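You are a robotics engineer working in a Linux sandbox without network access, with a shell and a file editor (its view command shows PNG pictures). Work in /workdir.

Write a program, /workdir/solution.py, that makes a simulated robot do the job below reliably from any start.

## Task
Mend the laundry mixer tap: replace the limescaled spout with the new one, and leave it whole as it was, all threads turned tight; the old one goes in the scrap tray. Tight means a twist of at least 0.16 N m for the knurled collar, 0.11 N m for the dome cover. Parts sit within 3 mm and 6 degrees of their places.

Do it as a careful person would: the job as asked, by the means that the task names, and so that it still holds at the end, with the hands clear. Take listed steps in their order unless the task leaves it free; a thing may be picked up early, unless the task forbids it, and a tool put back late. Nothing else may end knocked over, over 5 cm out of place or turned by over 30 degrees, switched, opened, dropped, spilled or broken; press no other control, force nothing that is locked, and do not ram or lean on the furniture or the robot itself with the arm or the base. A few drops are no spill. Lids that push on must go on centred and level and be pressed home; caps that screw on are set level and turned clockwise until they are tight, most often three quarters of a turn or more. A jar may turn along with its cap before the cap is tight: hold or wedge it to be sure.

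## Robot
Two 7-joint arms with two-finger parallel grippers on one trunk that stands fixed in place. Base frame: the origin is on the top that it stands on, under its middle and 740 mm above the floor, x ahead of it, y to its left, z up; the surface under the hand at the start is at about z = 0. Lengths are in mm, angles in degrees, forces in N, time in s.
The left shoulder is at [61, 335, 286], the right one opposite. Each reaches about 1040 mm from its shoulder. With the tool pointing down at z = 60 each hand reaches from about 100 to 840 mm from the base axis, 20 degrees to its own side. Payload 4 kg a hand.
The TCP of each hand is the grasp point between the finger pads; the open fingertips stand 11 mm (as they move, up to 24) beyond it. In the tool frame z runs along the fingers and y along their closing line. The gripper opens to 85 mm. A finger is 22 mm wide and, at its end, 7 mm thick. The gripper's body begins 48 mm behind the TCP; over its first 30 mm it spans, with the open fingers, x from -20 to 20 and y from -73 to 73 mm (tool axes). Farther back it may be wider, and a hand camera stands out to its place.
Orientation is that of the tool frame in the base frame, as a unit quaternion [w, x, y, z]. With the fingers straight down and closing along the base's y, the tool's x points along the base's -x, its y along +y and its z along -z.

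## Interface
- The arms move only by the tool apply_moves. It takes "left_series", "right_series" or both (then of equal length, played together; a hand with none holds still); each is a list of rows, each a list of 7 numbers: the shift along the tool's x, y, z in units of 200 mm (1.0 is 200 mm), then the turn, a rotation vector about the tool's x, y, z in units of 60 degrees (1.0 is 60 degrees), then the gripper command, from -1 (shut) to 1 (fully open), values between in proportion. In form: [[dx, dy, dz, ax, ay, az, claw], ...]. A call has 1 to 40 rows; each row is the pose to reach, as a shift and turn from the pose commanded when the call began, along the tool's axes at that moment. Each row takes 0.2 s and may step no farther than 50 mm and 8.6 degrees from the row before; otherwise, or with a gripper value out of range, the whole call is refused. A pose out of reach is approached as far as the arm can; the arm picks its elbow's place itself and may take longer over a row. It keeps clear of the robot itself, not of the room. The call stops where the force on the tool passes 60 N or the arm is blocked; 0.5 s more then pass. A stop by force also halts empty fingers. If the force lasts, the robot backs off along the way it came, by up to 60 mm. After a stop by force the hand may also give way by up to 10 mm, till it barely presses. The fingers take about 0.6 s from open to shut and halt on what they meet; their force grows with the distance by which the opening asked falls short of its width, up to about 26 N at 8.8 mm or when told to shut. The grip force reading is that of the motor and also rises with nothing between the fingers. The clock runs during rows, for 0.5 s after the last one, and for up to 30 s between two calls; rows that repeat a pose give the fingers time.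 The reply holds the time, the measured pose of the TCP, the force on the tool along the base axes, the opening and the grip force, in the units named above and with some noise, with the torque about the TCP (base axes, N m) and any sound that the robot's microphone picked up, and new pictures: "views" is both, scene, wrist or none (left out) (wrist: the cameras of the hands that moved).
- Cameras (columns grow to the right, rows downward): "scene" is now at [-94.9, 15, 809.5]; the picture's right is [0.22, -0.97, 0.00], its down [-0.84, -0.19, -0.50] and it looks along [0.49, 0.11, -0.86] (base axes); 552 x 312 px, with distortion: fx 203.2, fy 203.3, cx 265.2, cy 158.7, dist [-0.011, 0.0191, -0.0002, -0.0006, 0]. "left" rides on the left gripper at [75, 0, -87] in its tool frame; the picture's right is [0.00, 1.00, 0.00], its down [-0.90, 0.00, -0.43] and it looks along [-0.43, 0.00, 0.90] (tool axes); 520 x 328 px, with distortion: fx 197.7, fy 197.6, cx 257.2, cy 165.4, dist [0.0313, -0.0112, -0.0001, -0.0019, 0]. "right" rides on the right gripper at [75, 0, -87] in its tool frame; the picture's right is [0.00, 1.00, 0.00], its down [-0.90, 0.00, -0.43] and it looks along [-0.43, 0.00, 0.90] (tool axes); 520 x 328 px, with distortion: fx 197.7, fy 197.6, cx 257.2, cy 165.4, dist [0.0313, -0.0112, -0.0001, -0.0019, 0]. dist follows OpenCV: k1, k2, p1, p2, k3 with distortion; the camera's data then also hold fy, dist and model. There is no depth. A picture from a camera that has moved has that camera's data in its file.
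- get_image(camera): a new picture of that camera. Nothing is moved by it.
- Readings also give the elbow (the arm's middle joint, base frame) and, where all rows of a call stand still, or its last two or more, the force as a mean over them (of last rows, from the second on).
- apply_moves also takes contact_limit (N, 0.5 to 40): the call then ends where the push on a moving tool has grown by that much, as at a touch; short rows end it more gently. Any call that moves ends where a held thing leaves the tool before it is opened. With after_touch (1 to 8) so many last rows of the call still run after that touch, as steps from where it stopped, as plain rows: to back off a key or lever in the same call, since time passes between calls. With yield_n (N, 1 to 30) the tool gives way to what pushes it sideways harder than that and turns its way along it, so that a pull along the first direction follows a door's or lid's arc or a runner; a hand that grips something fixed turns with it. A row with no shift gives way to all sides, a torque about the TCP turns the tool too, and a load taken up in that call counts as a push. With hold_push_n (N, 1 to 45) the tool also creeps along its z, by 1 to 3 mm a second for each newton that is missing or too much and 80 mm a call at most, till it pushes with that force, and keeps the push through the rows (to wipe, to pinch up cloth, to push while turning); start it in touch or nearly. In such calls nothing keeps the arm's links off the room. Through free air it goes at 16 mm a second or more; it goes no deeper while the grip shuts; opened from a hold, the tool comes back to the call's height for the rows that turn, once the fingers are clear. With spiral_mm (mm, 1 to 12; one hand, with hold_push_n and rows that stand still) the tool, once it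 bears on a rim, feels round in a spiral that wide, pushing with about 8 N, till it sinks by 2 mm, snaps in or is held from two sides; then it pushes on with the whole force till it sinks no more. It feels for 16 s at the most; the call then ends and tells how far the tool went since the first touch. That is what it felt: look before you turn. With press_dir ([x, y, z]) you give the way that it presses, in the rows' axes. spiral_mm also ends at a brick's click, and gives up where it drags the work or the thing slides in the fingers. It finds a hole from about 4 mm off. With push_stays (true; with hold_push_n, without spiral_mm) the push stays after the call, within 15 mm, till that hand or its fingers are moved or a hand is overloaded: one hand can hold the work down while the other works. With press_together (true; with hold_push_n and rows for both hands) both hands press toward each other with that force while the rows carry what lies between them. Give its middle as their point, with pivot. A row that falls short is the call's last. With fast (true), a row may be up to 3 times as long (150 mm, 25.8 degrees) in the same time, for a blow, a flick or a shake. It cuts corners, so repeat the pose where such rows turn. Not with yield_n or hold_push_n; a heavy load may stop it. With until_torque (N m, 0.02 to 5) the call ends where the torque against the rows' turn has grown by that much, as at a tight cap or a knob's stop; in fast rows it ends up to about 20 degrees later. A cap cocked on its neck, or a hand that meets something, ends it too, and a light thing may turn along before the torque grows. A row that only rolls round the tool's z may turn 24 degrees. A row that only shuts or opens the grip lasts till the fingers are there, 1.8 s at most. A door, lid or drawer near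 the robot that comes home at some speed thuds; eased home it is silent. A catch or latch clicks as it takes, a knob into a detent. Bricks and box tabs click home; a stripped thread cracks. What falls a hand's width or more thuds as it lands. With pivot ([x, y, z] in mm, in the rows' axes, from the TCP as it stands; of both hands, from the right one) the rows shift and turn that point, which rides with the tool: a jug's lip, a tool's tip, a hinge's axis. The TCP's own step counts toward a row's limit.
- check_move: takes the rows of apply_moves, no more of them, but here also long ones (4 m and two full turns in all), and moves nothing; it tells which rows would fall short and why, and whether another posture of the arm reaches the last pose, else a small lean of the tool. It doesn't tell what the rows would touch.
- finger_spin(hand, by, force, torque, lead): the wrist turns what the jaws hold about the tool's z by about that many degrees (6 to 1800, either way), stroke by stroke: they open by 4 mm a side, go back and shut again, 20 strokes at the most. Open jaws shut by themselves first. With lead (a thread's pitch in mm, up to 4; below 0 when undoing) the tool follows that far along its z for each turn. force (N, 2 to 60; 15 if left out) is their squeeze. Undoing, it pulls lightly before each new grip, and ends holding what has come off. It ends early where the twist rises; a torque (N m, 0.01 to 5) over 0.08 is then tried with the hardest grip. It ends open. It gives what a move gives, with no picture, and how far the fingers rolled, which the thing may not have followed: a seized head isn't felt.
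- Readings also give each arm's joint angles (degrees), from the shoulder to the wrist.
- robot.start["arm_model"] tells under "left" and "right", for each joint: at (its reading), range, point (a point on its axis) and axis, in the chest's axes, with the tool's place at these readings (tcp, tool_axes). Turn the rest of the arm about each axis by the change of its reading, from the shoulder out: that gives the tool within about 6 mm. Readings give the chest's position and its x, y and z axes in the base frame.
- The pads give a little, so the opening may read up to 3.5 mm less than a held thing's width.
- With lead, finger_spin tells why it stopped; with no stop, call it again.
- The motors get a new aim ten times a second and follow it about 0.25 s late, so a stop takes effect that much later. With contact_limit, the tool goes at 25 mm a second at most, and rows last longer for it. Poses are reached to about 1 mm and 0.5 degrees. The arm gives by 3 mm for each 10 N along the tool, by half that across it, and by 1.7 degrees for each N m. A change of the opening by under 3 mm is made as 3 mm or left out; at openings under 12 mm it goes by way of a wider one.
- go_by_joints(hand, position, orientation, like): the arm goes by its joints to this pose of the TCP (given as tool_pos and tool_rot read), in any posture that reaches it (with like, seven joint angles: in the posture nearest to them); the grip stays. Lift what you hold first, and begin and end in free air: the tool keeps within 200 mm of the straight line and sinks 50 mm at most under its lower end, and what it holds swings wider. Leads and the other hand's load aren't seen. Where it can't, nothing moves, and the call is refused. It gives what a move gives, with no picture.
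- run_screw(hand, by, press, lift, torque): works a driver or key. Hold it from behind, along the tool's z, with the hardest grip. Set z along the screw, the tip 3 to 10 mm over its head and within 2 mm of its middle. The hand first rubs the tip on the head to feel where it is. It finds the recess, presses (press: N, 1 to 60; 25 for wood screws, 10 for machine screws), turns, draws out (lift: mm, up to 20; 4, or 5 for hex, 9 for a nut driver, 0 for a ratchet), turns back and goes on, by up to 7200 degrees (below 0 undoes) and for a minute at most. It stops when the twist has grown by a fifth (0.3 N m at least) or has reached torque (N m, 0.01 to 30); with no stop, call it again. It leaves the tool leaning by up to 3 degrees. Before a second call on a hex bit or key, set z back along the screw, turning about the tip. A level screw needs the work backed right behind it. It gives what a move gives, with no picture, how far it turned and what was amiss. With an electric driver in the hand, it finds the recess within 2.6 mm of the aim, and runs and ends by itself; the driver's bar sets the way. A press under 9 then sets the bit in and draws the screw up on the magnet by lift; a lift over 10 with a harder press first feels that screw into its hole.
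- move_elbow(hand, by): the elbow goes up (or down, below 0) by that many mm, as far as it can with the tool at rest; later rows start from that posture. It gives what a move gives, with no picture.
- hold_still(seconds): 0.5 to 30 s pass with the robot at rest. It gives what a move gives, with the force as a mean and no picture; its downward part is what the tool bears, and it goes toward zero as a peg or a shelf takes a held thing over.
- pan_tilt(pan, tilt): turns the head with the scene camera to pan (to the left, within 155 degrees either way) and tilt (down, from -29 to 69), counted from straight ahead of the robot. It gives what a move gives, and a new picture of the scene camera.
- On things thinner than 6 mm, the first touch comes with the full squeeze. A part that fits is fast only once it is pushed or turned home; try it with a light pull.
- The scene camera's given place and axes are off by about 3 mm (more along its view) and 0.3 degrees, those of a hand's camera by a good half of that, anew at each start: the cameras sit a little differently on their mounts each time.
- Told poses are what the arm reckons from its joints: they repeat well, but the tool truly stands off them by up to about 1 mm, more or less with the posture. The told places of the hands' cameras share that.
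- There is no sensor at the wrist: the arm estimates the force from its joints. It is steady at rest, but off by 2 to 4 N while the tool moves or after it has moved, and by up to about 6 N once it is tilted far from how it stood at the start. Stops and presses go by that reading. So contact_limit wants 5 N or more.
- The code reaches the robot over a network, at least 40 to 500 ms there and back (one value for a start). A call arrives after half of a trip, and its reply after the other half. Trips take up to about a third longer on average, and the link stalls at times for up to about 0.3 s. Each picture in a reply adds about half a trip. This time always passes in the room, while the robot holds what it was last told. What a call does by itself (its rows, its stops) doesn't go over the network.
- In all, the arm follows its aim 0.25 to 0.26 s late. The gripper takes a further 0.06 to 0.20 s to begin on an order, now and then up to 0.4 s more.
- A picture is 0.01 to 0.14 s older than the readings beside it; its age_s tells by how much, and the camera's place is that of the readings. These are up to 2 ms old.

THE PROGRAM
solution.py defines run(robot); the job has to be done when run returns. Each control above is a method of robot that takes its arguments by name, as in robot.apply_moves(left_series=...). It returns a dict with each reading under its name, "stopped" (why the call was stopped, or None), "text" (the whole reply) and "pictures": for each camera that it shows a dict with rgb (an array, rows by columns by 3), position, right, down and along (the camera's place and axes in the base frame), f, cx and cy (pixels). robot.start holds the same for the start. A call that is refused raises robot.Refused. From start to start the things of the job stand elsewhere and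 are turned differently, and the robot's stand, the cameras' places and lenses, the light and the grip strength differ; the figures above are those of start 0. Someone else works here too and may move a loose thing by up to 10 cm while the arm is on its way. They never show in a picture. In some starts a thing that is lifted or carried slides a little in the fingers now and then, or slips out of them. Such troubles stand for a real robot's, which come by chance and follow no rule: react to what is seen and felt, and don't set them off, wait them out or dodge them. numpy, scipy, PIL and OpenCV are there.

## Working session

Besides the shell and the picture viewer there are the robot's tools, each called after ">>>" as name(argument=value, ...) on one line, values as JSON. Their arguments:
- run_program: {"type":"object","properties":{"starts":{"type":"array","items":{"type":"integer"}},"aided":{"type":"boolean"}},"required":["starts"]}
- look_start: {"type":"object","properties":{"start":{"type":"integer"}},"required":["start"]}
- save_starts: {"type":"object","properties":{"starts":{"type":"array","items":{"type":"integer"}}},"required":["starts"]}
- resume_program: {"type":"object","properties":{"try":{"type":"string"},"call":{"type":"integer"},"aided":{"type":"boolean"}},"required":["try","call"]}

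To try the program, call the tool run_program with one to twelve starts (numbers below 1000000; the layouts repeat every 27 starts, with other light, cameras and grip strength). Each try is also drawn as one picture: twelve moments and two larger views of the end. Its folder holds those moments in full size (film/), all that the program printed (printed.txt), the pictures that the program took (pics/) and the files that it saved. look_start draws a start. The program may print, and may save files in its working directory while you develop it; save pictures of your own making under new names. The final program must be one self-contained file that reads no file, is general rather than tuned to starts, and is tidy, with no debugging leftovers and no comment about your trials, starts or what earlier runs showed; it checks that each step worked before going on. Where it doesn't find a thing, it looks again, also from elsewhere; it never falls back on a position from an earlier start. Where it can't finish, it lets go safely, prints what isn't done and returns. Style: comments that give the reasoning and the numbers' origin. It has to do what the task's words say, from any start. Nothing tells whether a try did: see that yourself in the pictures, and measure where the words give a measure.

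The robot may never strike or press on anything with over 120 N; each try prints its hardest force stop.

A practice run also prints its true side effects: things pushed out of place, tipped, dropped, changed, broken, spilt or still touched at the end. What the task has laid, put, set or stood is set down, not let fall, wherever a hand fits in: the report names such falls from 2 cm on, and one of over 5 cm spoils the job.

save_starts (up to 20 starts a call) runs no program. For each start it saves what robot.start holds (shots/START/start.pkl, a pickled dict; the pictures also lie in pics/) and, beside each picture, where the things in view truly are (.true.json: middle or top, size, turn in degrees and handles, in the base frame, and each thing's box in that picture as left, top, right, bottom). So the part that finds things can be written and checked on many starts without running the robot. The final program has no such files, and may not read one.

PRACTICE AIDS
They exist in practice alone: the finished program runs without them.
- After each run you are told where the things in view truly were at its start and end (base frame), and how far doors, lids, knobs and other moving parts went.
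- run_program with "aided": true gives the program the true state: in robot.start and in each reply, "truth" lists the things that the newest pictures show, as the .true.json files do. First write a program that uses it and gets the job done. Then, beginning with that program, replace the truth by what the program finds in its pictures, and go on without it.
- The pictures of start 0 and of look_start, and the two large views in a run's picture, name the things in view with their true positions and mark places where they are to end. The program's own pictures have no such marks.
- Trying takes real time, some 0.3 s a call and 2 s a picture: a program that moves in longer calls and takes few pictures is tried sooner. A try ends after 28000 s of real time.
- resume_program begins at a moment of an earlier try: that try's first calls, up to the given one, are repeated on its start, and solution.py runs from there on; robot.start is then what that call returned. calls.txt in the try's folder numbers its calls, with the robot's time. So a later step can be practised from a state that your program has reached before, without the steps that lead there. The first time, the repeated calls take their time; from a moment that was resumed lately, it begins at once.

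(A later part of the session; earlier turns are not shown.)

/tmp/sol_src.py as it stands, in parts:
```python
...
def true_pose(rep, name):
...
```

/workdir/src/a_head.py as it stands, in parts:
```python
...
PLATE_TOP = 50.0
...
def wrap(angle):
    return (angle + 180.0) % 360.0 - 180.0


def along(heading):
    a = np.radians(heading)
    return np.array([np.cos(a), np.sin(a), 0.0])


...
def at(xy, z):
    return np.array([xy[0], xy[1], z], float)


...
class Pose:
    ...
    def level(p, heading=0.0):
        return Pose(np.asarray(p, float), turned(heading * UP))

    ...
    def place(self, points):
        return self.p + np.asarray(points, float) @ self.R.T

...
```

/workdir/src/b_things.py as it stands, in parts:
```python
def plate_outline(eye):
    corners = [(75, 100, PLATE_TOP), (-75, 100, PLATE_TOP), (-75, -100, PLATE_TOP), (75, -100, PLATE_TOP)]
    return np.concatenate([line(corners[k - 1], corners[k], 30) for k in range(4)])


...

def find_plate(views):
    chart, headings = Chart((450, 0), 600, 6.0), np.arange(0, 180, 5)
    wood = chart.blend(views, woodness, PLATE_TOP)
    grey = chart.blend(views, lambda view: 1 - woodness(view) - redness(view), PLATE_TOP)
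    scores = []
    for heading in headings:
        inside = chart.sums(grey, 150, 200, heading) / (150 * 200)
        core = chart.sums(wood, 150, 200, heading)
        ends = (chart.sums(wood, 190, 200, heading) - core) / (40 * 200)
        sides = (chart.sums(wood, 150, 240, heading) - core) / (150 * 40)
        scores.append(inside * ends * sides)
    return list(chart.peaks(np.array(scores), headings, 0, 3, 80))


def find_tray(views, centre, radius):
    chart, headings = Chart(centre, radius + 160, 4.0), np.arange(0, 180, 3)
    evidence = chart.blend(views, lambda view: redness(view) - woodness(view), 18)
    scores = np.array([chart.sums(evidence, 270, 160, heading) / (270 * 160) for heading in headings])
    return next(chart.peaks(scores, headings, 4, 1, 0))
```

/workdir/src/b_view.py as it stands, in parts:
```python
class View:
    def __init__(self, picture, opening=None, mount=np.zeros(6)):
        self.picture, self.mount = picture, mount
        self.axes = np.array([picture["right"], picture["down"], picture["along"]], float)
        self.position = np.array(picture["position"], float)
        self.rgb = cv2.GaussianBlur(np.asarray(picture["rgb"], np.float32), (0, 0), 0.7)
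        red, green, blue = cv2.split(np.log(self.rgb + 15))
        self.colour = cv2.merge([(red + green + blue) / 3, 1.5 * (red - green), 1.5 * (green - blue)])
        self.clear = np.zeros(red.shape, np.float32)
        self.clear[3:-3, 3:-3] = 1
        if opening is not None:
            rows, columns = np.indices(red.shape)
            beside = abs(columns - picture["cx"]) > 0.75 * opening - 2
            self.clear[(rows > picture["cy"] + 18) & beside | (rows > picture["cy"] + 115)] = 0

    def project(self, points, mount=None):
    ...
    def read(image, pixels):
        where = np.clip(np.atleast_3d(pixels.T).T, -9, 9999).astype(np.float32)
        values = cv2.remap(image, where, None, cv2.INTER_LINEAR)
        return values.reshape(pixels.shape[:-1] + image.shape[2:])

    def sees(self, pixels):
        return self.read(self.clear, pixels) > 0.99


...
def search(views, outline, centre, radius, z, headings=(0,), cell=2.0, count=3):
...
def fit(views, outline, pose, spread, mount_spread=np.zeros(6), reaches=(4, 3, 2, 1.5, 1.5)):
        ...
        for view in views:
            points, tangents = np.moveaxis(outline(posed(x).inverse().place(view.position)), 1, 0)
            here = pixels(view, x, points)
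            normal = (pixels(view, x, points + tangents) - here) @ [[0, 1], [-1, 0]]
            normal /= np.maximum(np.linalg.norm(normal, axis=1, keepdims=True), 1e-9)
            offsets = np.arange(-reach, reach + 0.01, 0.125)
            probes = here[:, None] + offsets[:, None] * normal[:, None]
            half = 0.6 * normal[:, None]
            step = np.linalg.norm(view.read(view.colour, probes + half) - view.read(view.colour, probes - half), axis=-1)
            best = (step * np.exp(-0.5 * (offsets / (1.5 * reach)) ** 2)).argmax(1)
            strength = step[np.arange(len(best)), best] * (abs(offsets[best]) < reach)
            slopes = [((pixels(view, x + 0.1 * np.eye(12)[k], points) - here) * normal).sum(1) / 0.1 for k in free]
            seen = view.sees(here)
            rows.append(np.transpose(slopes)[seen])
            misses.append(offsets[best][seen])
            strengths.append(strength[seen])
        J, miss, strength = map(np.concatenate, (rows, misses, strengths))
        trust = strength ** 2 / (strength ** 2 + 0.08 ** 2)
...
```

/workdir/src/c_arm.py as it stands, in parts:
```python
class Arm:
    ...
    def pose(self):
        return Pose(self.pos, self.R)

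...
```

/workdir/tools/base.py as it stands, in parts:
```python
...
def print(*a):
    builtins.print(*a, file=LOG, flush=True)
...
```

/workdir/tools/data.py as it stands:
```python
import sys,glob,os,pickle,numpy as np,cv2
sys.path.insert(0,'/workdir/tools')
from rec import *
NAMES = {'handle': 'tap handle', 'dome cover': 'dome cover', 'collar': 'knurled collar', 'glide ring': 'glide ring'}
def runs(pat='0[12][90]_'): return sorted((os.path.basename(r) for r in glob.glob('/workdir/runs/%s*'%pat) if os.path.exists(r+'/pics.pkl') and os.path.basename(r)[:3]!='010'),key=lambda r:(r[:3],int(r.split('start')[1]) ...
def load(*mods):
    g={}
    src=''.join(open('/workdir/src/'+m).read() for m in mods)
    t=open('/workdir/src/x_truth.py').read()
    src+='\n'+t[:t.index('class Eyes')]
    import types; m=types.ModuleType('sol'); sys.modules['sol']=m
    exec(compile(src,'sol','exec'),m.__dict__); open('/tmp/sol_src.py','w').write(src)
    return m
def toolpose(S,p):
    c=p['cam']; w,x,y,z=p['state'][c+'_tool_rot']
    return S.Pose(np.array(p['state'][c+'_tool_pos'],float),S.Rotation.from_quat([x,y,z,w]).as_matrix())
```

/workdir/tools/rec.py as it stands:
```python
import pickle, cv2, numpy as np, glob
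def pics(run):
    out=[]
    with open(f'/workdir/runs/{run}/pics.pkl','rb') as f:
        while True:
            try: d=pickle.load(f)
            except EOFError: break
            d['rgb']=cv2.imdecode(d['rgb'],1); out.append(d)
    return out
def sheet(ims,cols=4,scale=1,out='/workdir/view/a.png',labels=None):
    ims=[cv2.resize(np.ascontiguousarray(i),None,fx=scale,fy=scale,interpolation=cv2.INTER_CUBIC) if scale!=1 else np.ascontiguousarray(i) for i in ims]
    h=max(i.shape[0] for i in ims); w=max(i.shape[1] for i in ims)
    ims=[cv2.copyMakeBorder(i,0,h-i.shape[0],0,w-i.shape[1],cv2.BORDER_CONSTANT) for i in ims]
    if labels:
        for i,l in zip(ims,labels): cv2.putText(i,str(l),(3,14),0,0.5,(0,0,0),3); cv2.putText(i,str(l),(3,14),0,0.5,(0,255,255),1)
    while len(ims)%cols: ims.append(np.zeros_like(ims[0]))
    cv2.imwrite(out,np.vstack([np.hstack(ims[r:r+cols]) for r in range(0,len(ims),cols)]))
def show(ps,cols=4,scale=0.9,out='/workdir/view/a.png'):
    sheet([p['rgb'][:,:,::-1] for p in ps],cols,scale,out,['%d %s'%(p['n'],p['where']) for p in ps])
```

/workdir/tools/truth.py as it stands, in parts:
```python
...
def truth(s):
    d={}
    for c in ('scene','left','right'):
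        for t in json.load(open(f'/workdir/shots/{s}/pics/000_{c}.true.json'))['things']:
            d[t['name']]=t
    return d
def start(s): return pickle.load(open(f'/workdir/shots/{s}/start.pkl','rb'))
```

View /workdir/view/a.png

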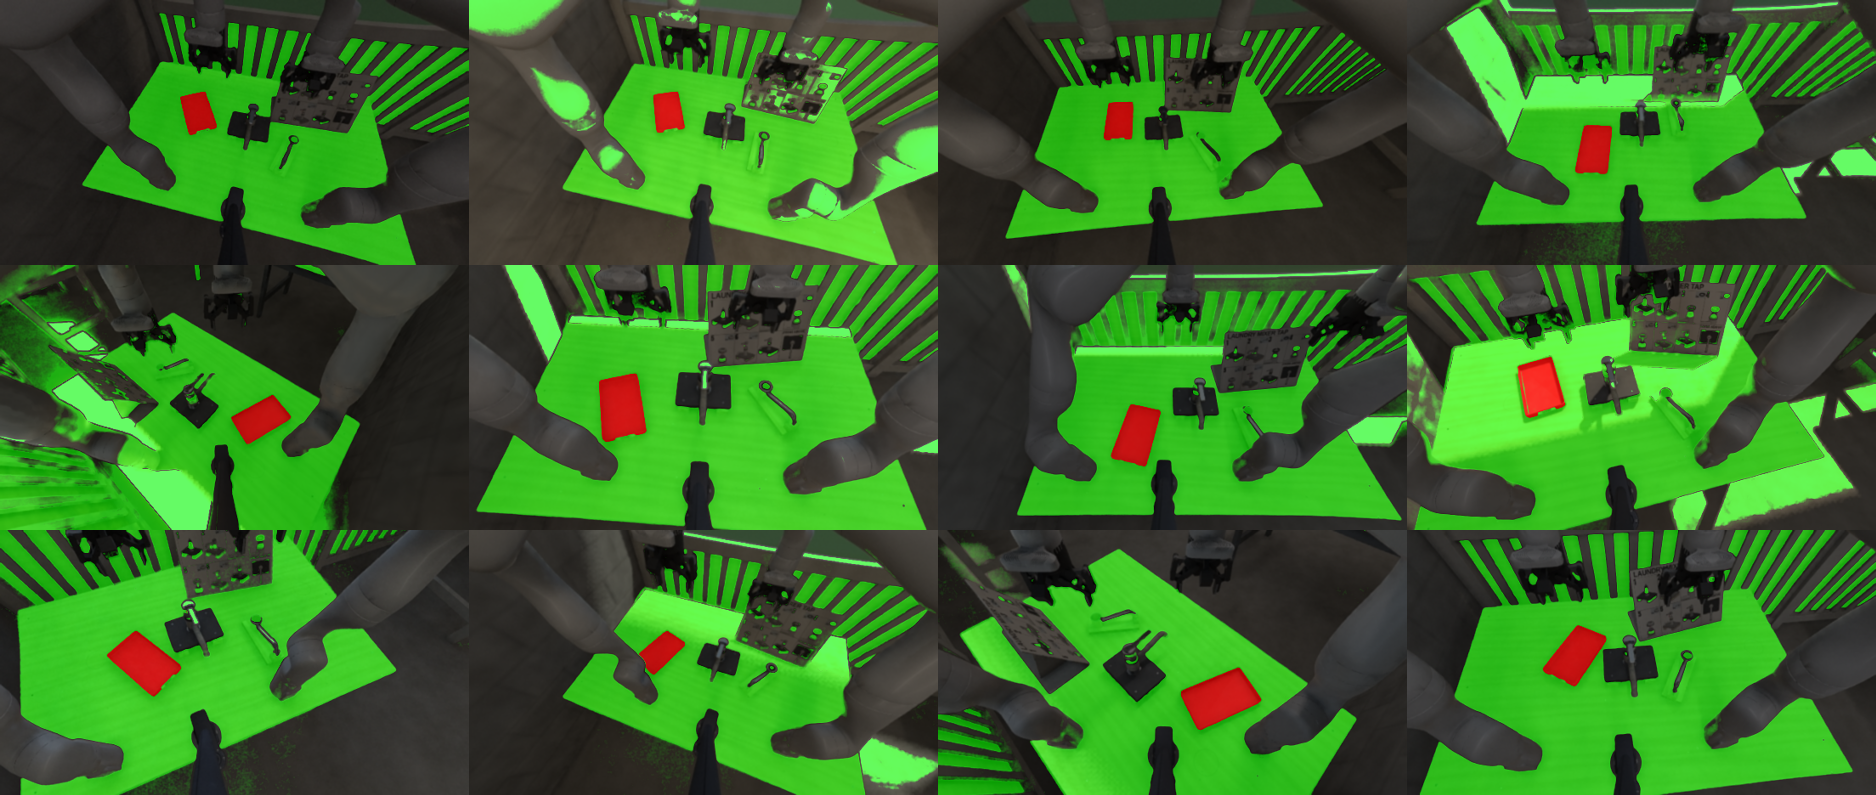

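```bash
cd /workdir && cat > /tmp/t2.py <<'EOF'
import sys,time; sys.path.insert(0,'/workdir/tools')
from data import *; import truth as T
S=load('a_head.py','b_view.py','b_things.py')
# radial/lateral profile of plate edges, averaged over calibration views, at true pose
acc=[]
for r in runs():
    ps=[p for p in pics(r) if 'calibrate' in p['where']]
    st=pickle.load(open(f'/workdir/runs/{r}/start.pkl','rb'))
    tap=S.Pose(S.at(S.true_pose(st,'dome cover').p,0),S.true_pose(st,'tap handle').R)
    for p in ps:
        v=S.View(p,85); row=[]
        for ax,sg,half,oth in ((0,1,75,100),(0,-1,75,100),(1,1,100,75),(1,-1,100,75)):
            d=np.arange(half-12,half+12,0.25); t=np.r_[-oth+8:-35:3,35:oth-8:3]
            P=np.zeros((len(t),len(d),3)); P[...,ax]=sg*d; P[...,1-ax]=t[:,None]; P[...,2]=50
            uv=v.project(tap.place(P)); c=v.read(v.colour,uv); ok=v.sees(uv).all(1)
            if ok.sum()<5: row.append(np.nan); continue
            g=np.linalg.norm(np.gradient(c[ok].mean(0),axis=0),axis=1); row.append(d[g.argmax()])
        acc.append([round(p['state'][p['cam']+'_tool_pos'][2],-1)]+row)
acc=np.array(acc)
for z in (290,380): a=acc[acc[:,0]==z]; print(z,len(a),np.nanmedian(a,0),np.nanstd(a,0).round(2))
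EOF
python3 /tmp/t2.py
```

```text
290 48 [290.     74.     75.    104.5   103.875] [0.   1.52 1.92 2.09 1.6 ]
380 48 [380.     74.     74.875 105.25  104.   ] [0.   1.92 2.19 2.21 1.94]
```

```bash
cd /workdir && python3 - <<'EOF'
s=open('src/b_things.py').read()
a=s.index('def find_plate'); b=s.index('def find_tray')
s=s[:a]+'''def shown(views, image_of, pose, points):
    values = []
    for view in views:
        pixels = view.project(pose.place(points))
        values.append(view.read(image_of(view), pixels)[view.sees(pixels)])
    values = np.concatenate(values)
    return float(values.mean()) if len(values) else 0.0


def find_plate(views):
    inside = plate_outline(None)[:, 0] * [0.8, 0.85, 1]
    around = plate_outline(None)[:, 0] * [1.25, 1.15, 1]
    found = search(views, plate_outline, (400, 0), 450, 0, np.arange(0, 180, 4), cell=5.0, count=12)
    return sorted(((score * (1 - shown(views, woodness, pose, inside) - shown(views, redness, pose, inside))
                    * shown(views, woodness, pose, around), pose) for score, pose in found), key=lambda f: -f[0])


'''+s[b:]
s=s.replace("corners = [(75, 100, PLATE_TOP), (-75, 100, PLATE_TOP), (-75, -100, PLATE_TOP), (75, -100, PLATE_TOP)]","corners = [(74.7 * x, 104.7 * y, PLATE_TOP) for x, y in ((1, 1), (-1, 1), (-1, -1), (1, -1))]")
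open('src/b_things.py','w').write(s)
EOF
cat > /tmp/t1.py <<'EOF'
import sys,time; sys.path.insert(0,'/workdir/tools')
from data import *; import truth as T
S=load('a_head.py','b_view.py','b_things.py')
out=[]
for s in range(40):
    rep={'truth':list(T.truth(s).values())}
    t0=time.time(); v=S.View(T.start(s)['pictures']['scene']); tap=S.true_pose(rep,'dome cover').p; f=S.true_pose(rep,'tap handle').heading
    c=S.find_plate([v]); sc,P=c[0]; nx=max([x[0] for x in c if np.linalg.norm(x[1].p-P.p)>60]+[0])
    out.append('%d %s %d %.2f/%.2f'%(s,np.round(P.p-tap)[:2],round((P.heading-f+90)%180-90),sc,nx))
print('; '.join(out),'%.1fs'%(time.time()-t0))
for r in runs():
    ps=[p for p in pics(r) if 'calibrate' in p['where']]
    st=pickle.load(open(f'/workdir/runs/{r}/start.pkl','rb'))
    tap=S.Pose(S.at(S.true_pose(st,'dome cover').p,0),S.true_pose(st,'tap handle').R)
    for k in range(0,len(ps),4):
        vs=[S.View(p,85) for p in ps[k:k+4]]; t0=time.time()
        P0=tap@S.Pose.level([6,-7,0],3)
        P,sup,m=S.fit(vs,S.plate_outline,P0,[20,20,0,0,0,10],[1.5,1.5,2,.2,.2,.2],reaches=(10,6,3,2,1.5,1.5))
        print(r,ps[k]['cam'][0],np.round(P.p-tap.p,1)[:2],round(S.wrap(P.heading-tap.heading),2),'sup %.2f'%sup,np.round(m,2),'%.1fs'%(time.time()-t0))
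EOF
python3 /tmp/t1.py
```

```text
0 [ 5. 10.] 0 0.54/0.21; 1 [ 0. 10.] 0 0.64/0.26; 2 [0. 5.] 0 0.62/0.26; 3 [ 0. 10.] 0 0.61/0.27; 4 [0. 0.] 0 0.63/0.25; 5 [0. 5.] 0 0.63/0.14; 6 [0. 5.] 0 0.62/0.25; 7 [0. 5.] 0 0.63/0.26; 8 [0. 5.] 0 0.59/0.19; 9 [5. 0.] 0 0.59/0.12; 10 [1. 0.] 1 0.66/0.24; 11 [5. 5.] 0 0.62/0.10; 12 [0. 0.] 0 0.59/0.10; 13 [5. 0.] 0 0.64/0.24; 14 [5. 0.] 0 0.64/0.15; 15 [-5. -5.] 0 0.57/0.17; 16 [0. 0.] 0 0.63/0.24; 17 [5. 0.] 0 0.60/0.08; 18 [5. 5.] 0 0.62/0.27; 19 [5. 5.] 0 0.63/0.21; 20 [0. 0.] 0 0.66/0.14; 21 [ 0. -5.] 0 0.60/0.27; 22 [0. 5.] 0 0.60/0.29; 23 [5. 5.] 0 0.62/0.25; 24 [ 5. 10.] 0 0.63/0.21; 25 [0. 5.] 0 0.62/0.24; 26 [0. 0.] 0 0.65/0.26; 27 [0. 0.] 0 0.58/0.20; 28 [0. 0.] 0 0.62/0.26; 29 [-5.  5.] 0 0.63/0.30; 30 [10.  0.] 0 0.63/0.17; 31 [-5.  0.] 0 0.62/0.25; 32 [0. 0.] 0 0.66/0.14; 33 [0. 5.] 0 0.63/0.29; 34 [ 0. -5.] 0 0.59/0.26; 35 [ 5. -5.] 0 0.65/0.23; 36 [5. 0.] 0 0.65/0.13; 37 [6. 5.] 1 0.71/0.20; 38 [5. 5.] 0 0.64/0.20; 39 [ 0. 10.] 0 0.63/0.24 0.2s
019_start10 r [ 0.7 -0.8] -0.04 sup 0.77 [-0.4   1.45 -1.29 -0.22 -0.02 -0.01] 0.0s
019_start10 l [-0.7  0.1] -0.07 sup 0.76 [ 0.05  0.2   0.07 -0.04  0.09  0.04] 0.0s
019_start17 r [-0.3 -0.3] 0.07 sup 0.78 [ 0.76 -0.34 -2.61  0.01  0.04  0.01] 0.0s
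020_start2 l [ 0.6 -0.1] -0.14 sup 0.80 [-0.69  0.92 -2.86 -0.07  0.04  0.02] 0.0s
020_start2 r [-0.5 -0.8] -0.07 sup 0.78 [ 0.61  1.58 -3.34 -0.29  0.07  0.02] 0.0s
020_start5 l [ 1.3 -1.2] -0.12 sup 0.78 [-0.39  1.06  2.4  -0.07  0.08  0.04] 0.0s
020_start5 r [ 1.2 -1.1] -0.19 sup 0.80 [ 0.26 -0.79  2.48 -0.06  0.08  0.04] 0.0s
020_start8 r [-1.1  0. ] -0.03 sup 0.83 [ 0.94  1.39 -6.04  0.12  0.06  0.01] 0.0s
020_start8 l [-0.6 -1.9] 0.07 sup 0.81 [ 1.03  0.96 -5.39  0.    0.13  0.05] 0.0s
020_start9 l [0.6 0.3] 0.08 sup 0.79 [ 0.42  0.8  -0.16 -0.04  0.09  0.03] 0.0s
020_start9 r [ 1.  -0.2] 0.09 sup 0.75 [ 1.04  1.4   1.58 -0.18  0.13  0.05] 0.0s
020_start14 l [0.8 0. ] 0.19 sup 0.77 [-0.23  1.09  1.62 -0.12  0.11  0.05] 0.0s
020_start14 r [ 0.6 -0.6] -0.08 sup 0.84 [-1.39  0.32 -0.06 -0.22 -0.02  0.  ] 0.0s
020_start15 l [ 0.3 -1.4] 0.1 sup 0.66 [ 0.2  -0.54  4.43  0.02  0.1   0.04] 0.0s
020_start21 r [ 0.2 -0.1] -0.13 sup 0.78 [ 0.2   0.9   1.04 -0.24  0.05  0.02] 0.0s
020_start21 l [0.4 1.1] -0.06 sup 0.79 [ 0.66  2.22 -1.79 -0.19  0.19  0.08] 0.0s
020_start24 l [-0.1 -0.7] -0.22 sup 0.79 [-0.12  1.01 -0.45 -0.16  0.08  0.04] 0.0s
020_start26 l [ 0.1 -0.4] 0.17 sup 0.78 [ 1.25  0.34 -3.38  0.11  0.03  0.  ] 0.0s
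020_start26 r [-0.7 -0.9] 0.4 sup 0.83 [0.39 0.96 0.29 0.04 0.13 0.06] 0.0s
020_start28 l [ 0.5 -0.6] -0.14 sup 0.81 [-0.95  2.02  0.97 -0.22  0.02  0.02] 0.0s
020_start28 r [ 0.  -0.6] -0.06 sup 0.82 [ 0.27  1.02 -1.55 -0.15  0.04  0.01] 0.0s
020_start33 l [-0.2 -0.8] 0.11 sup 0.76 [ 1.4   1.54 -3.57 -0.16  0.1   0.03] 0.0s
020_start38 l [0.5 0.5] -0.12 sup 0.79 [ 0.04 -0.72 -4.53  0.11 -0.06 -0.03] 0.0s
020_start38 r [ 0.2 -0.3] 0.24 sup 0.79 [0.07 1.16 0.32 0.06 0.01 0.  ] 0.0s
```

```bash
cd /workdir && python3 - <<'EOF'
s=open('src/b_view.py').read()
s=s.replace('''        red, green, blue = cv2.split(np.log(self.rgb + 15))
        self.colour = cv2.merge([(red + green + blue) / 3, 1.5 * (red - green), 1.5 * (green - blue)])
        self.clear = np.zeros(red.shape, np.float32)
''','''        self.plain = (self.rgb + 15) @ CHANNELS
        self.colour = np.log(self.rgb + 15) @ CHANNELS
        self.clear = np.zeros(self.rgb.shape[:2], np.float32)
''').replace("np.indices(red.shape)","np.indices(self.clear.shape)")
s=s.replace('''            step = np.linalg.norm(view.read(view.colour, probes + half) - view.read(view.colour, probes - half), axis=-1)
''','''            before, after = view.read(view.plain, probes - half), view.read(view.plain, probes + half)
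            step = np.linalg.norm(after - before, axis=-1) / np.maximum(after[..., :1].mean(1), 15)
''')
s="CHANNELS = np.float32([[1 / 3, 1.5, 0], [1 / 3, -1.5, 1.5], [1 / 3, 0, -1.5]])\n\n\n"+s
open('src/b_view.py','w').write(s)
EOF
cat > /tmp/t3.py <<'EOF'
import sys,time,re; sys.path.insert(0,'/workdir/tools')
from data import *
S=load('a_head.py','b_view.py','b_things.py')
def felt(r):
    rows=[]
    for l in open(f'/workdir/runs/{r}/log.txt'):
        m=re.match(r'#\d+ t\d+ (\w) (\S*) p (\S+) (\S+) (\S+) h (\S+) tl \S+ \S+ F (\S+) (\S+) (\S+) Mz \S+ w (\S+) g (\d+)',l)
        if m: rows.append((m[1],m[2],*map(float,m.groups()[2:])))
    A=[];b=[];side=None
    for a,c in zip(rows,rows[1:]):
        if 'jaws' in c[1] and ('unscrew' in c[1] or 'tighten' in c[1]):
            y=S.along(c[5]+90)[:2]; sg=1 if c[10]>10 else -1
            A.append(y); b.append(sg*(np.array(c[6:8])-a[6:8])@y); side=c[0]
    A=np.array(A);b=np.array(b); x=np.linalg.lstsq(A,b,rcond=None)[0]
    return side,x,np.std(b-A@x)
for r in runs():
    ps=[p for p in pics(r) if 'calibrate' in p['where']]
    st=pickle.load(open(f'/workdir/runs/{r}/start.pkl','rb'))
    tap=S.Pose(S.at(S.true_pose(st,'dome cover').p,0),S.true_pose(st,'tap handle').R)
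    side,x,sd=felt(r)
    for k in range(0,len(ps),4):
        vs=[S.View(p,85) for p in ps[k:k+4]]; t0=time.time()
        P0=tap@S.Pose.level([6,-7,0],3)
        P,sup,m=S.fit(vs,S.plate_outline,P0,[20,20,0,0,0,10],[1.5,1.5,2,.2,.2,.2],reaches=(10,6,3,2,1.5,1.5))
        print(r,ps[k]['cam'][0],np.round(P.p-tap.p,1)[:2],round(S.wrap(P.heading-tap.heading),2),'sup %.2f'%sup,np.round(m,2), *(('felt N',np.round(x,1),'sd %.1f'%sd) if ps[k]['cam'][0]==side else ()))
EOF
python3 /tmp/t3.py
```

```text
019_start10 r [ 0.8 -0.8] -0.04 sup 0.78 [-0.5   1.   -0.25 -0.22 -0.01 -0.  ] felt N [ 0.8 -0.8] sd 1.6
019_start10 l [-0.7 -0. ] -0.07 sup 0.78 [ 0.01 -0.22  0.97 -0.04  0.1   0.04]
019_start17 r [-0.3 -0.2] 0.07 sup 0.79 [ 0.66 -0.75 -1.75  0.01  0.05  0.02] felt N [-0.4 -0.9] sd 1.1
020_start2 l [ 0.5 -0.1] -0.11 sup 0.81 [-0.65  0.38 -1.69 -0.07  0.03  0.02] felt N [-0.2 -0.8] sd 0.9
020_start2 r [-0.7 -0.7] -0.09 sup 0.80 [ 0.63  1.11 -2.15 -0.29  0.08  0.02]
020_start5 l [ 1.1 -0.9] -0.09 sup 0.80 [-0.28  0.85  2.93 -0.07  0.07  0.03] felt N [-0.1  0.5] sd 1.4
020_start5 r [ 1.1 -0.9] -0.16 sup 0.82 [ 0.24 -0.81  2.78 -0.04  0.08  0.04]
020_start8 r [-1.2 -0. ] -0.02 sup 0.85 [ 0.96  0.92 -5.28  0.11  0.06  0.01] felt N [-0.8 -0.8] sd 1.2
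020_start8 l [-0.8 -2. ] 0.11 sup 0.83 [ 1.19  0.65 -4.25  0.03  0.11  0.04]
020_start9 l [0.6 0.3] 0.09 sup 0.80 [ 0.59  0.41  0.47 -0.06  0.06  0.02] felt N [-1.3  0.3] sd 1.8
020_start9 r [ 0.9 -0.2] 0.09 sup 0.75 [ 0.93  1.14  2.31 -0.17  0.15  0.06]
020_start14 l [0.7 0.1] 0.19 sup 0.78 [-0.27  0.72  2.6  -0.1   0.12  0.06] felt N [ 0.3 -0.2] sd 1.0
020_start14 r [ 0.5 -0.7] -0.07 sup 0.85 [-1.48 -0.07  0.68 -0.22  0.    0.01]
020_start15 l [ 0.3 -0.1] 0.21 sup 0.70 [ 0.52 -0.09  2.1  -0.04  0.1   0.04] felt N [ 1.4 -0.4] sd 1.2
020_start21 r [ 0.3 -0.4] -0.05 sup 0.79 [ 0.1   0.99  1.26 -0.21  0.06  0.02] felt N [0.4 0.1] sd 1.4
020_start21 l [0.5 0.9] -0.01 sup 0.81 [ 0.62  2.19 -1.81 -0.19  0.2   0.08]
020_start24 l [-0.2 -0.7] -0.2 sup 0.80 [ 0.21  0.66  0.45 -0.15  0.05  0.02] felt N [-0.2 -1.2] sd 1.1
020_start26 l [ 0.1 -0.4] 0.12 sup 0.78 [ 1.16 -0.06 -2.54  0.11  0.05  0.01] felt N [-0.5 -0.2] sd 1.3
020_start26 r [-0.7 -0.9] 0.42 sup 0.83 [0.34 0.75 0.88 0.05 0.14 0.07]
020_start28 l [ 0.6 -0.5] -0.16 sup 0.82 [-0.98  1.42  2.32 -0.22  0.02  0.02] felt N [-0.8  0.3] sd 1.2
020_start28 r [ 0.2 -0.6] -0.03 sup 0.84 [ 0.3   0.58 -0.15 -0.13  0.04  0.01]
020_start33 l [-0.3 -0.7] 0.14 sup 0.77 [ 1.49  1.17 -2.51 -0.14  0.09  0.03] felt N [-0.2  0.2] sd 0.6
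020_start38 l [0.4 0.6] -0.11 sup 0.80 [ 0.12 -0.81 -4.14  0.12 -0.07 -0.04] felt N [-0.4  0. ] sd 0.7
020_start38 r [ 0.1 -0. ] 0.18 sup 0.80 [-0.09  1.03  0.62  0.06  0.03  0.01]
```

```bash
cd /workdir && cat src/a_head.py && cat src/c_arm.py
```

```text
from dataclasses import dataclass

import cv2
import numpy as np
from scipy.spatial.transform import Rotation

UP = np.array([0.0, 0.0, 1.0])
PITCH = 1.3
STEM_TOP = 189.0
CLEAR_Z = 250.0
PLATE_TOP = 50.0
SLEEVE_ON_TAP = 78.5
SLEEVE_ON_STAND = 20.0
TUBE_GRIP = np.array([65.0, 0.0, 40.5])
TUBE_AXIS = np.array([0.956, 0.0, 0.292])
TUBE_WIDTH = 21.0
RESTING_PITCH = 11.0


class Trouble(Exception):
    pass


class Dropped(Trouble):
    pass


def wrap(angle):
    return (angle + 180.0) % 360.0 - 180.0


def along(heading):
    a = np.radians(heading)
    return np.array([np.cos(a), np.sin(a), 0.0])


def heading_of(v):
    return float(np.degrees(np.arctan2(v[1], v[0])))


def at(xy, z):
    return np.array([xy[0], xy[1], z], float)


def turned(rotvec):
    return Rotation.from_rotvec(rotvec, degrees=True).as_matrix()


def rotvec_of(R):
    return Rotation.from_matrix(R).as_rotvec(degrees=True)


def tip_length(opening):
    return np.sqrt(57.15 ** 2 - (opening / 2 - 5.3) ** 2) - 32.2


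@dataclass
class Pose:
    p: np.ndarray
    R: np.ndarray

    @staticmethod
    def level(p, heading=0.0):
        return Pose(np.asarray(p, float), turned(heading * UP))

    def __matmul__(self, other):
        return Pose(self.p + self.R @ other.p, self.R @ other.R)

    def inverse(self):
        return Pose(-self.R.T @ self.p, self.R.T)

    def place(self, points):
        return self.p + np.asarray(points, float) @ self.R.T

    def raised_to(self, z):
        return Pose(at(self.p, z), self.R)

    def shifted(self, by):
        return Pose(self.p + by, self.R)

    @property
    def heading(self):
        return heading_of(self.R[:, 0])

    @property
    def tilt(self):
        return float(np.degrees(np.arccos(np.clip(self.R[2, 2], -1, 1))))


def tool_axes(heading, lean=(0, 0, 0)):
    x = along(heading)
    return np.column_stack([x, np.cross(-UP, x), -UP]) @ turned(lean)


def heading_and_lean(R):
    axis = np.cross(-UP, R[:, 2])
    size = np.linalg.norm(axis)
    lean = axis / max(size, 1e-9) * np.degrees(np.arctan2(size, -R[2, 2]))
    upright = turned(-lean) @ R
    return heading_of(upright[:, 0]), upright.T @ lean


def hand(p, heading):
    return Pose(np.asarray(p, float), tool_axes(heading))


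@dataclass
class Part:
    name: str
    width: float
    height: float
    seat: float
    margin: float
    turns: int = 0

    @property
    def grip_z(self):
        return self.margin + tip_length(self.width)


HANDLE = Part("handle", 45.0, 28.0, 171.0, 4.0)
DOME = Part("dome cover", 48.0, 18.0, 151.0, 2.0, turns=2)
COLLAR = Part("collar", 47.0, 12.0, 139.0, 1.5, turns=3)
RING = Part("glide ring", 50.0, 8.0, 130.5, 1.2)
PARTS = (HANDLE, DOME, COLLAR, RING)


class Arm:
    def __init__(self, robot, side):
        self.robot, self.side = robot, side
        self.sign = 1 if side == "left" else -1
        self.shoulder = np.array([61.0, 335.0 * self.sign, 286.0])
        self.read(robot.start)
        self.holding = False
        self.claw = min(1.0, self.opening / 42.5 - 1)
        self.heading = self.bearing(self.pos) - self.sign * self.joints[6]
        self.adopt()

    def read(self, reply):
        def get(key):
            return np.array(reply[f"{self.side}_{key}"], float)

        w, x, y, z = get("tool_rot")
        self.R = Rotation.from_quat([x, y, z, w]).as_matrix()
        self.pos, self.force, self.moment = get("tool_pos"), get("ft_force"), get("moment")
        self.joints, self.opening, self.text = get("joint angles"), float(get("opening")), reply["text"]

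    def adopt(self):
        self.aim = self.pos.copy()
        heading, self.lean = heading_and_lean(self.R)
        self.heading += wrap(heading - self.heading)

    @property
    def pose(self):
        return Pose(self.pos, self.R)

    def bearing(self, p):
        return heading_of(p - self.shoulder)

    def unwound(self, pose):
        heading, lean = heading_and_lean(pose.R)
        bearing = self.bearing(pose.p)
        return pose.p, bearing + wrap(heading - bearing), lean

    def strain(self, pose):
        span = np.linalg.norm(pose.p - 310 * pose.R[:, 2] - self.shoulder)
        if not 256 < span < 715:
            return np.inf
        return abs(span - 480) / 240 + abs(self.unwound(pose)[1] - self.bearing(pose.p)) / 180

    def reaches(self, route):
        if not all(np.isfinite(self.strain(pose)) for pose in route):
            return False
        stations = [(self.aim, self.heading, self.lean)]
        for pose in route:
            last, goal = stations[-1], self.unwound(pose)
            n = int(abs(goal[1] - last[1]) // 60) + 1
            stations += [self._between(last, goal, k / n) for k in range(1, n + 1)]
        try:
            reply = self.robot.check_move(**self._rows(stations[1:]))
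        except self.robot.Refused:
            return False
        return "fall short" not in reply["text"]

    @staticmethod
    def _between(a, b, share):
        return tuple(u + share * (v - u) for u, v in zip(a, b))

    def _rows(self, stations):
        back = tool_axes(self.heading, self.lean).T
        rows = [[*(back @ (p - self.aim) / 200), *(rotvec_of(back @ tool_axes(heading, lean)) / 60), self.claw]
                for p, heading, lean in stations]
        return {self.side + "_series": rows}

    def _play(self, stations, **options):
        reply = self.robot.apply_moves(**self._rows(stations), **options)
        self.read(reply)
        start, (self.aim, self.heading, self.lean) = self.aim, stations[-1]
        stop = reply["stopped"] or ("out of reach" if "out of reach" in self.text else None)
        way = self.aim - start
        if stop and "on the row's line" in self.text and way @ way > 0.01:
            self.aim = start + way * ((self.pos - start) @ way) / (way @ way)
        elif stop:
            self.adopt()
        if self.holding and (self.opening < self.holding - 5 or "left the tool" in self.text):
            self.holding = False
            raise Dropped("it slipped out of the fingers")
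        return stop

    def move(self, p=None, heading=None, lean=None, step=35.0, turn=8.0, **options):
        start = (self.aim, self.heading, self.lean)
        goal = tuple(old if new is None else new for old, new in zip(start, (p, heading, lean)))
        angle = abs(goal[1] - self.heading) + np.linalg.norm(goal[2] - self.lean)
        n = max(1, int(np.ceil(max(np.linalg.norm(goal[0] - self.aim) / step, angle / turn))))
        speeds = np.r_[0.3, 0.7, np.ones(n - 1), 0.7, 0.3] if step > 15 and n > 1 else np.ones(n)
        stations = [self._between(start, goal, share) for share in np.cumsum(speeds) / speeds.sum()]
        per_call = int(min(40, 170 * n / max(angle, 1.0)))
        for k in range(0, len(stations), per_call):
            stop = self._play(stations[k:k + per_call], **options)
            if stop:
                return stop
        return None

    def go(self, pose):
        stop = self.move(*self.unwound(pose))
        if stop:
            raise Trouble(f"the {self.side} arm did not arrive: {stop}")
        self.aim = self.aim + 0.15 * (self.pos - self.aim)

    def rise(self, z):
        if self.aim[2] < z - 1 and self.move(at(self.aim, z)):
            raise Trouble(f"the {self.side} arm could not rise")

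    def lift_elbow(self):
        if abs(self.joints[2]) > 45:
            self.read(self.robot.move_elbow(hand=self.side, by=250))

    def travel(self, pose, z=CLEAR_Z):
        self.rise(z)
        self.lift_elbow()
        self.go(pose.raised_to(max(z, pose.p[2])))
        self.lift_elbow()
        if pose.p[2] < z - 1:
            self.go(pose)

    def line_up(self, pose):
        p, heading, lean = self.unwound(pose)
        heading = self.heading + wrap(heading - self.heading)
        self.move(p + 8 * UP, heading, lean, step=12)
        for above in (4.0, 0.0):
            self.move(p + above * UP - at(self.pos - self.aim, 0), step=12)

    def feel(self, z, limit=6.0, step=1.5):
        return self.move(at(self.aim, z), step=step, contact_limit=limit)

    def jaws(self, opening):
        self.holding = False
        self.claw = float(np.clip(opening / 42.5 - 1, -1, 1))
        self._play([(self.aim, self.heading, self.lean)])

    def grasp(self, width):
        self.jaws(0)
        self.holding = width if abs(self.opening - width) < 3.5 else False
        return bool(self.holding)
```

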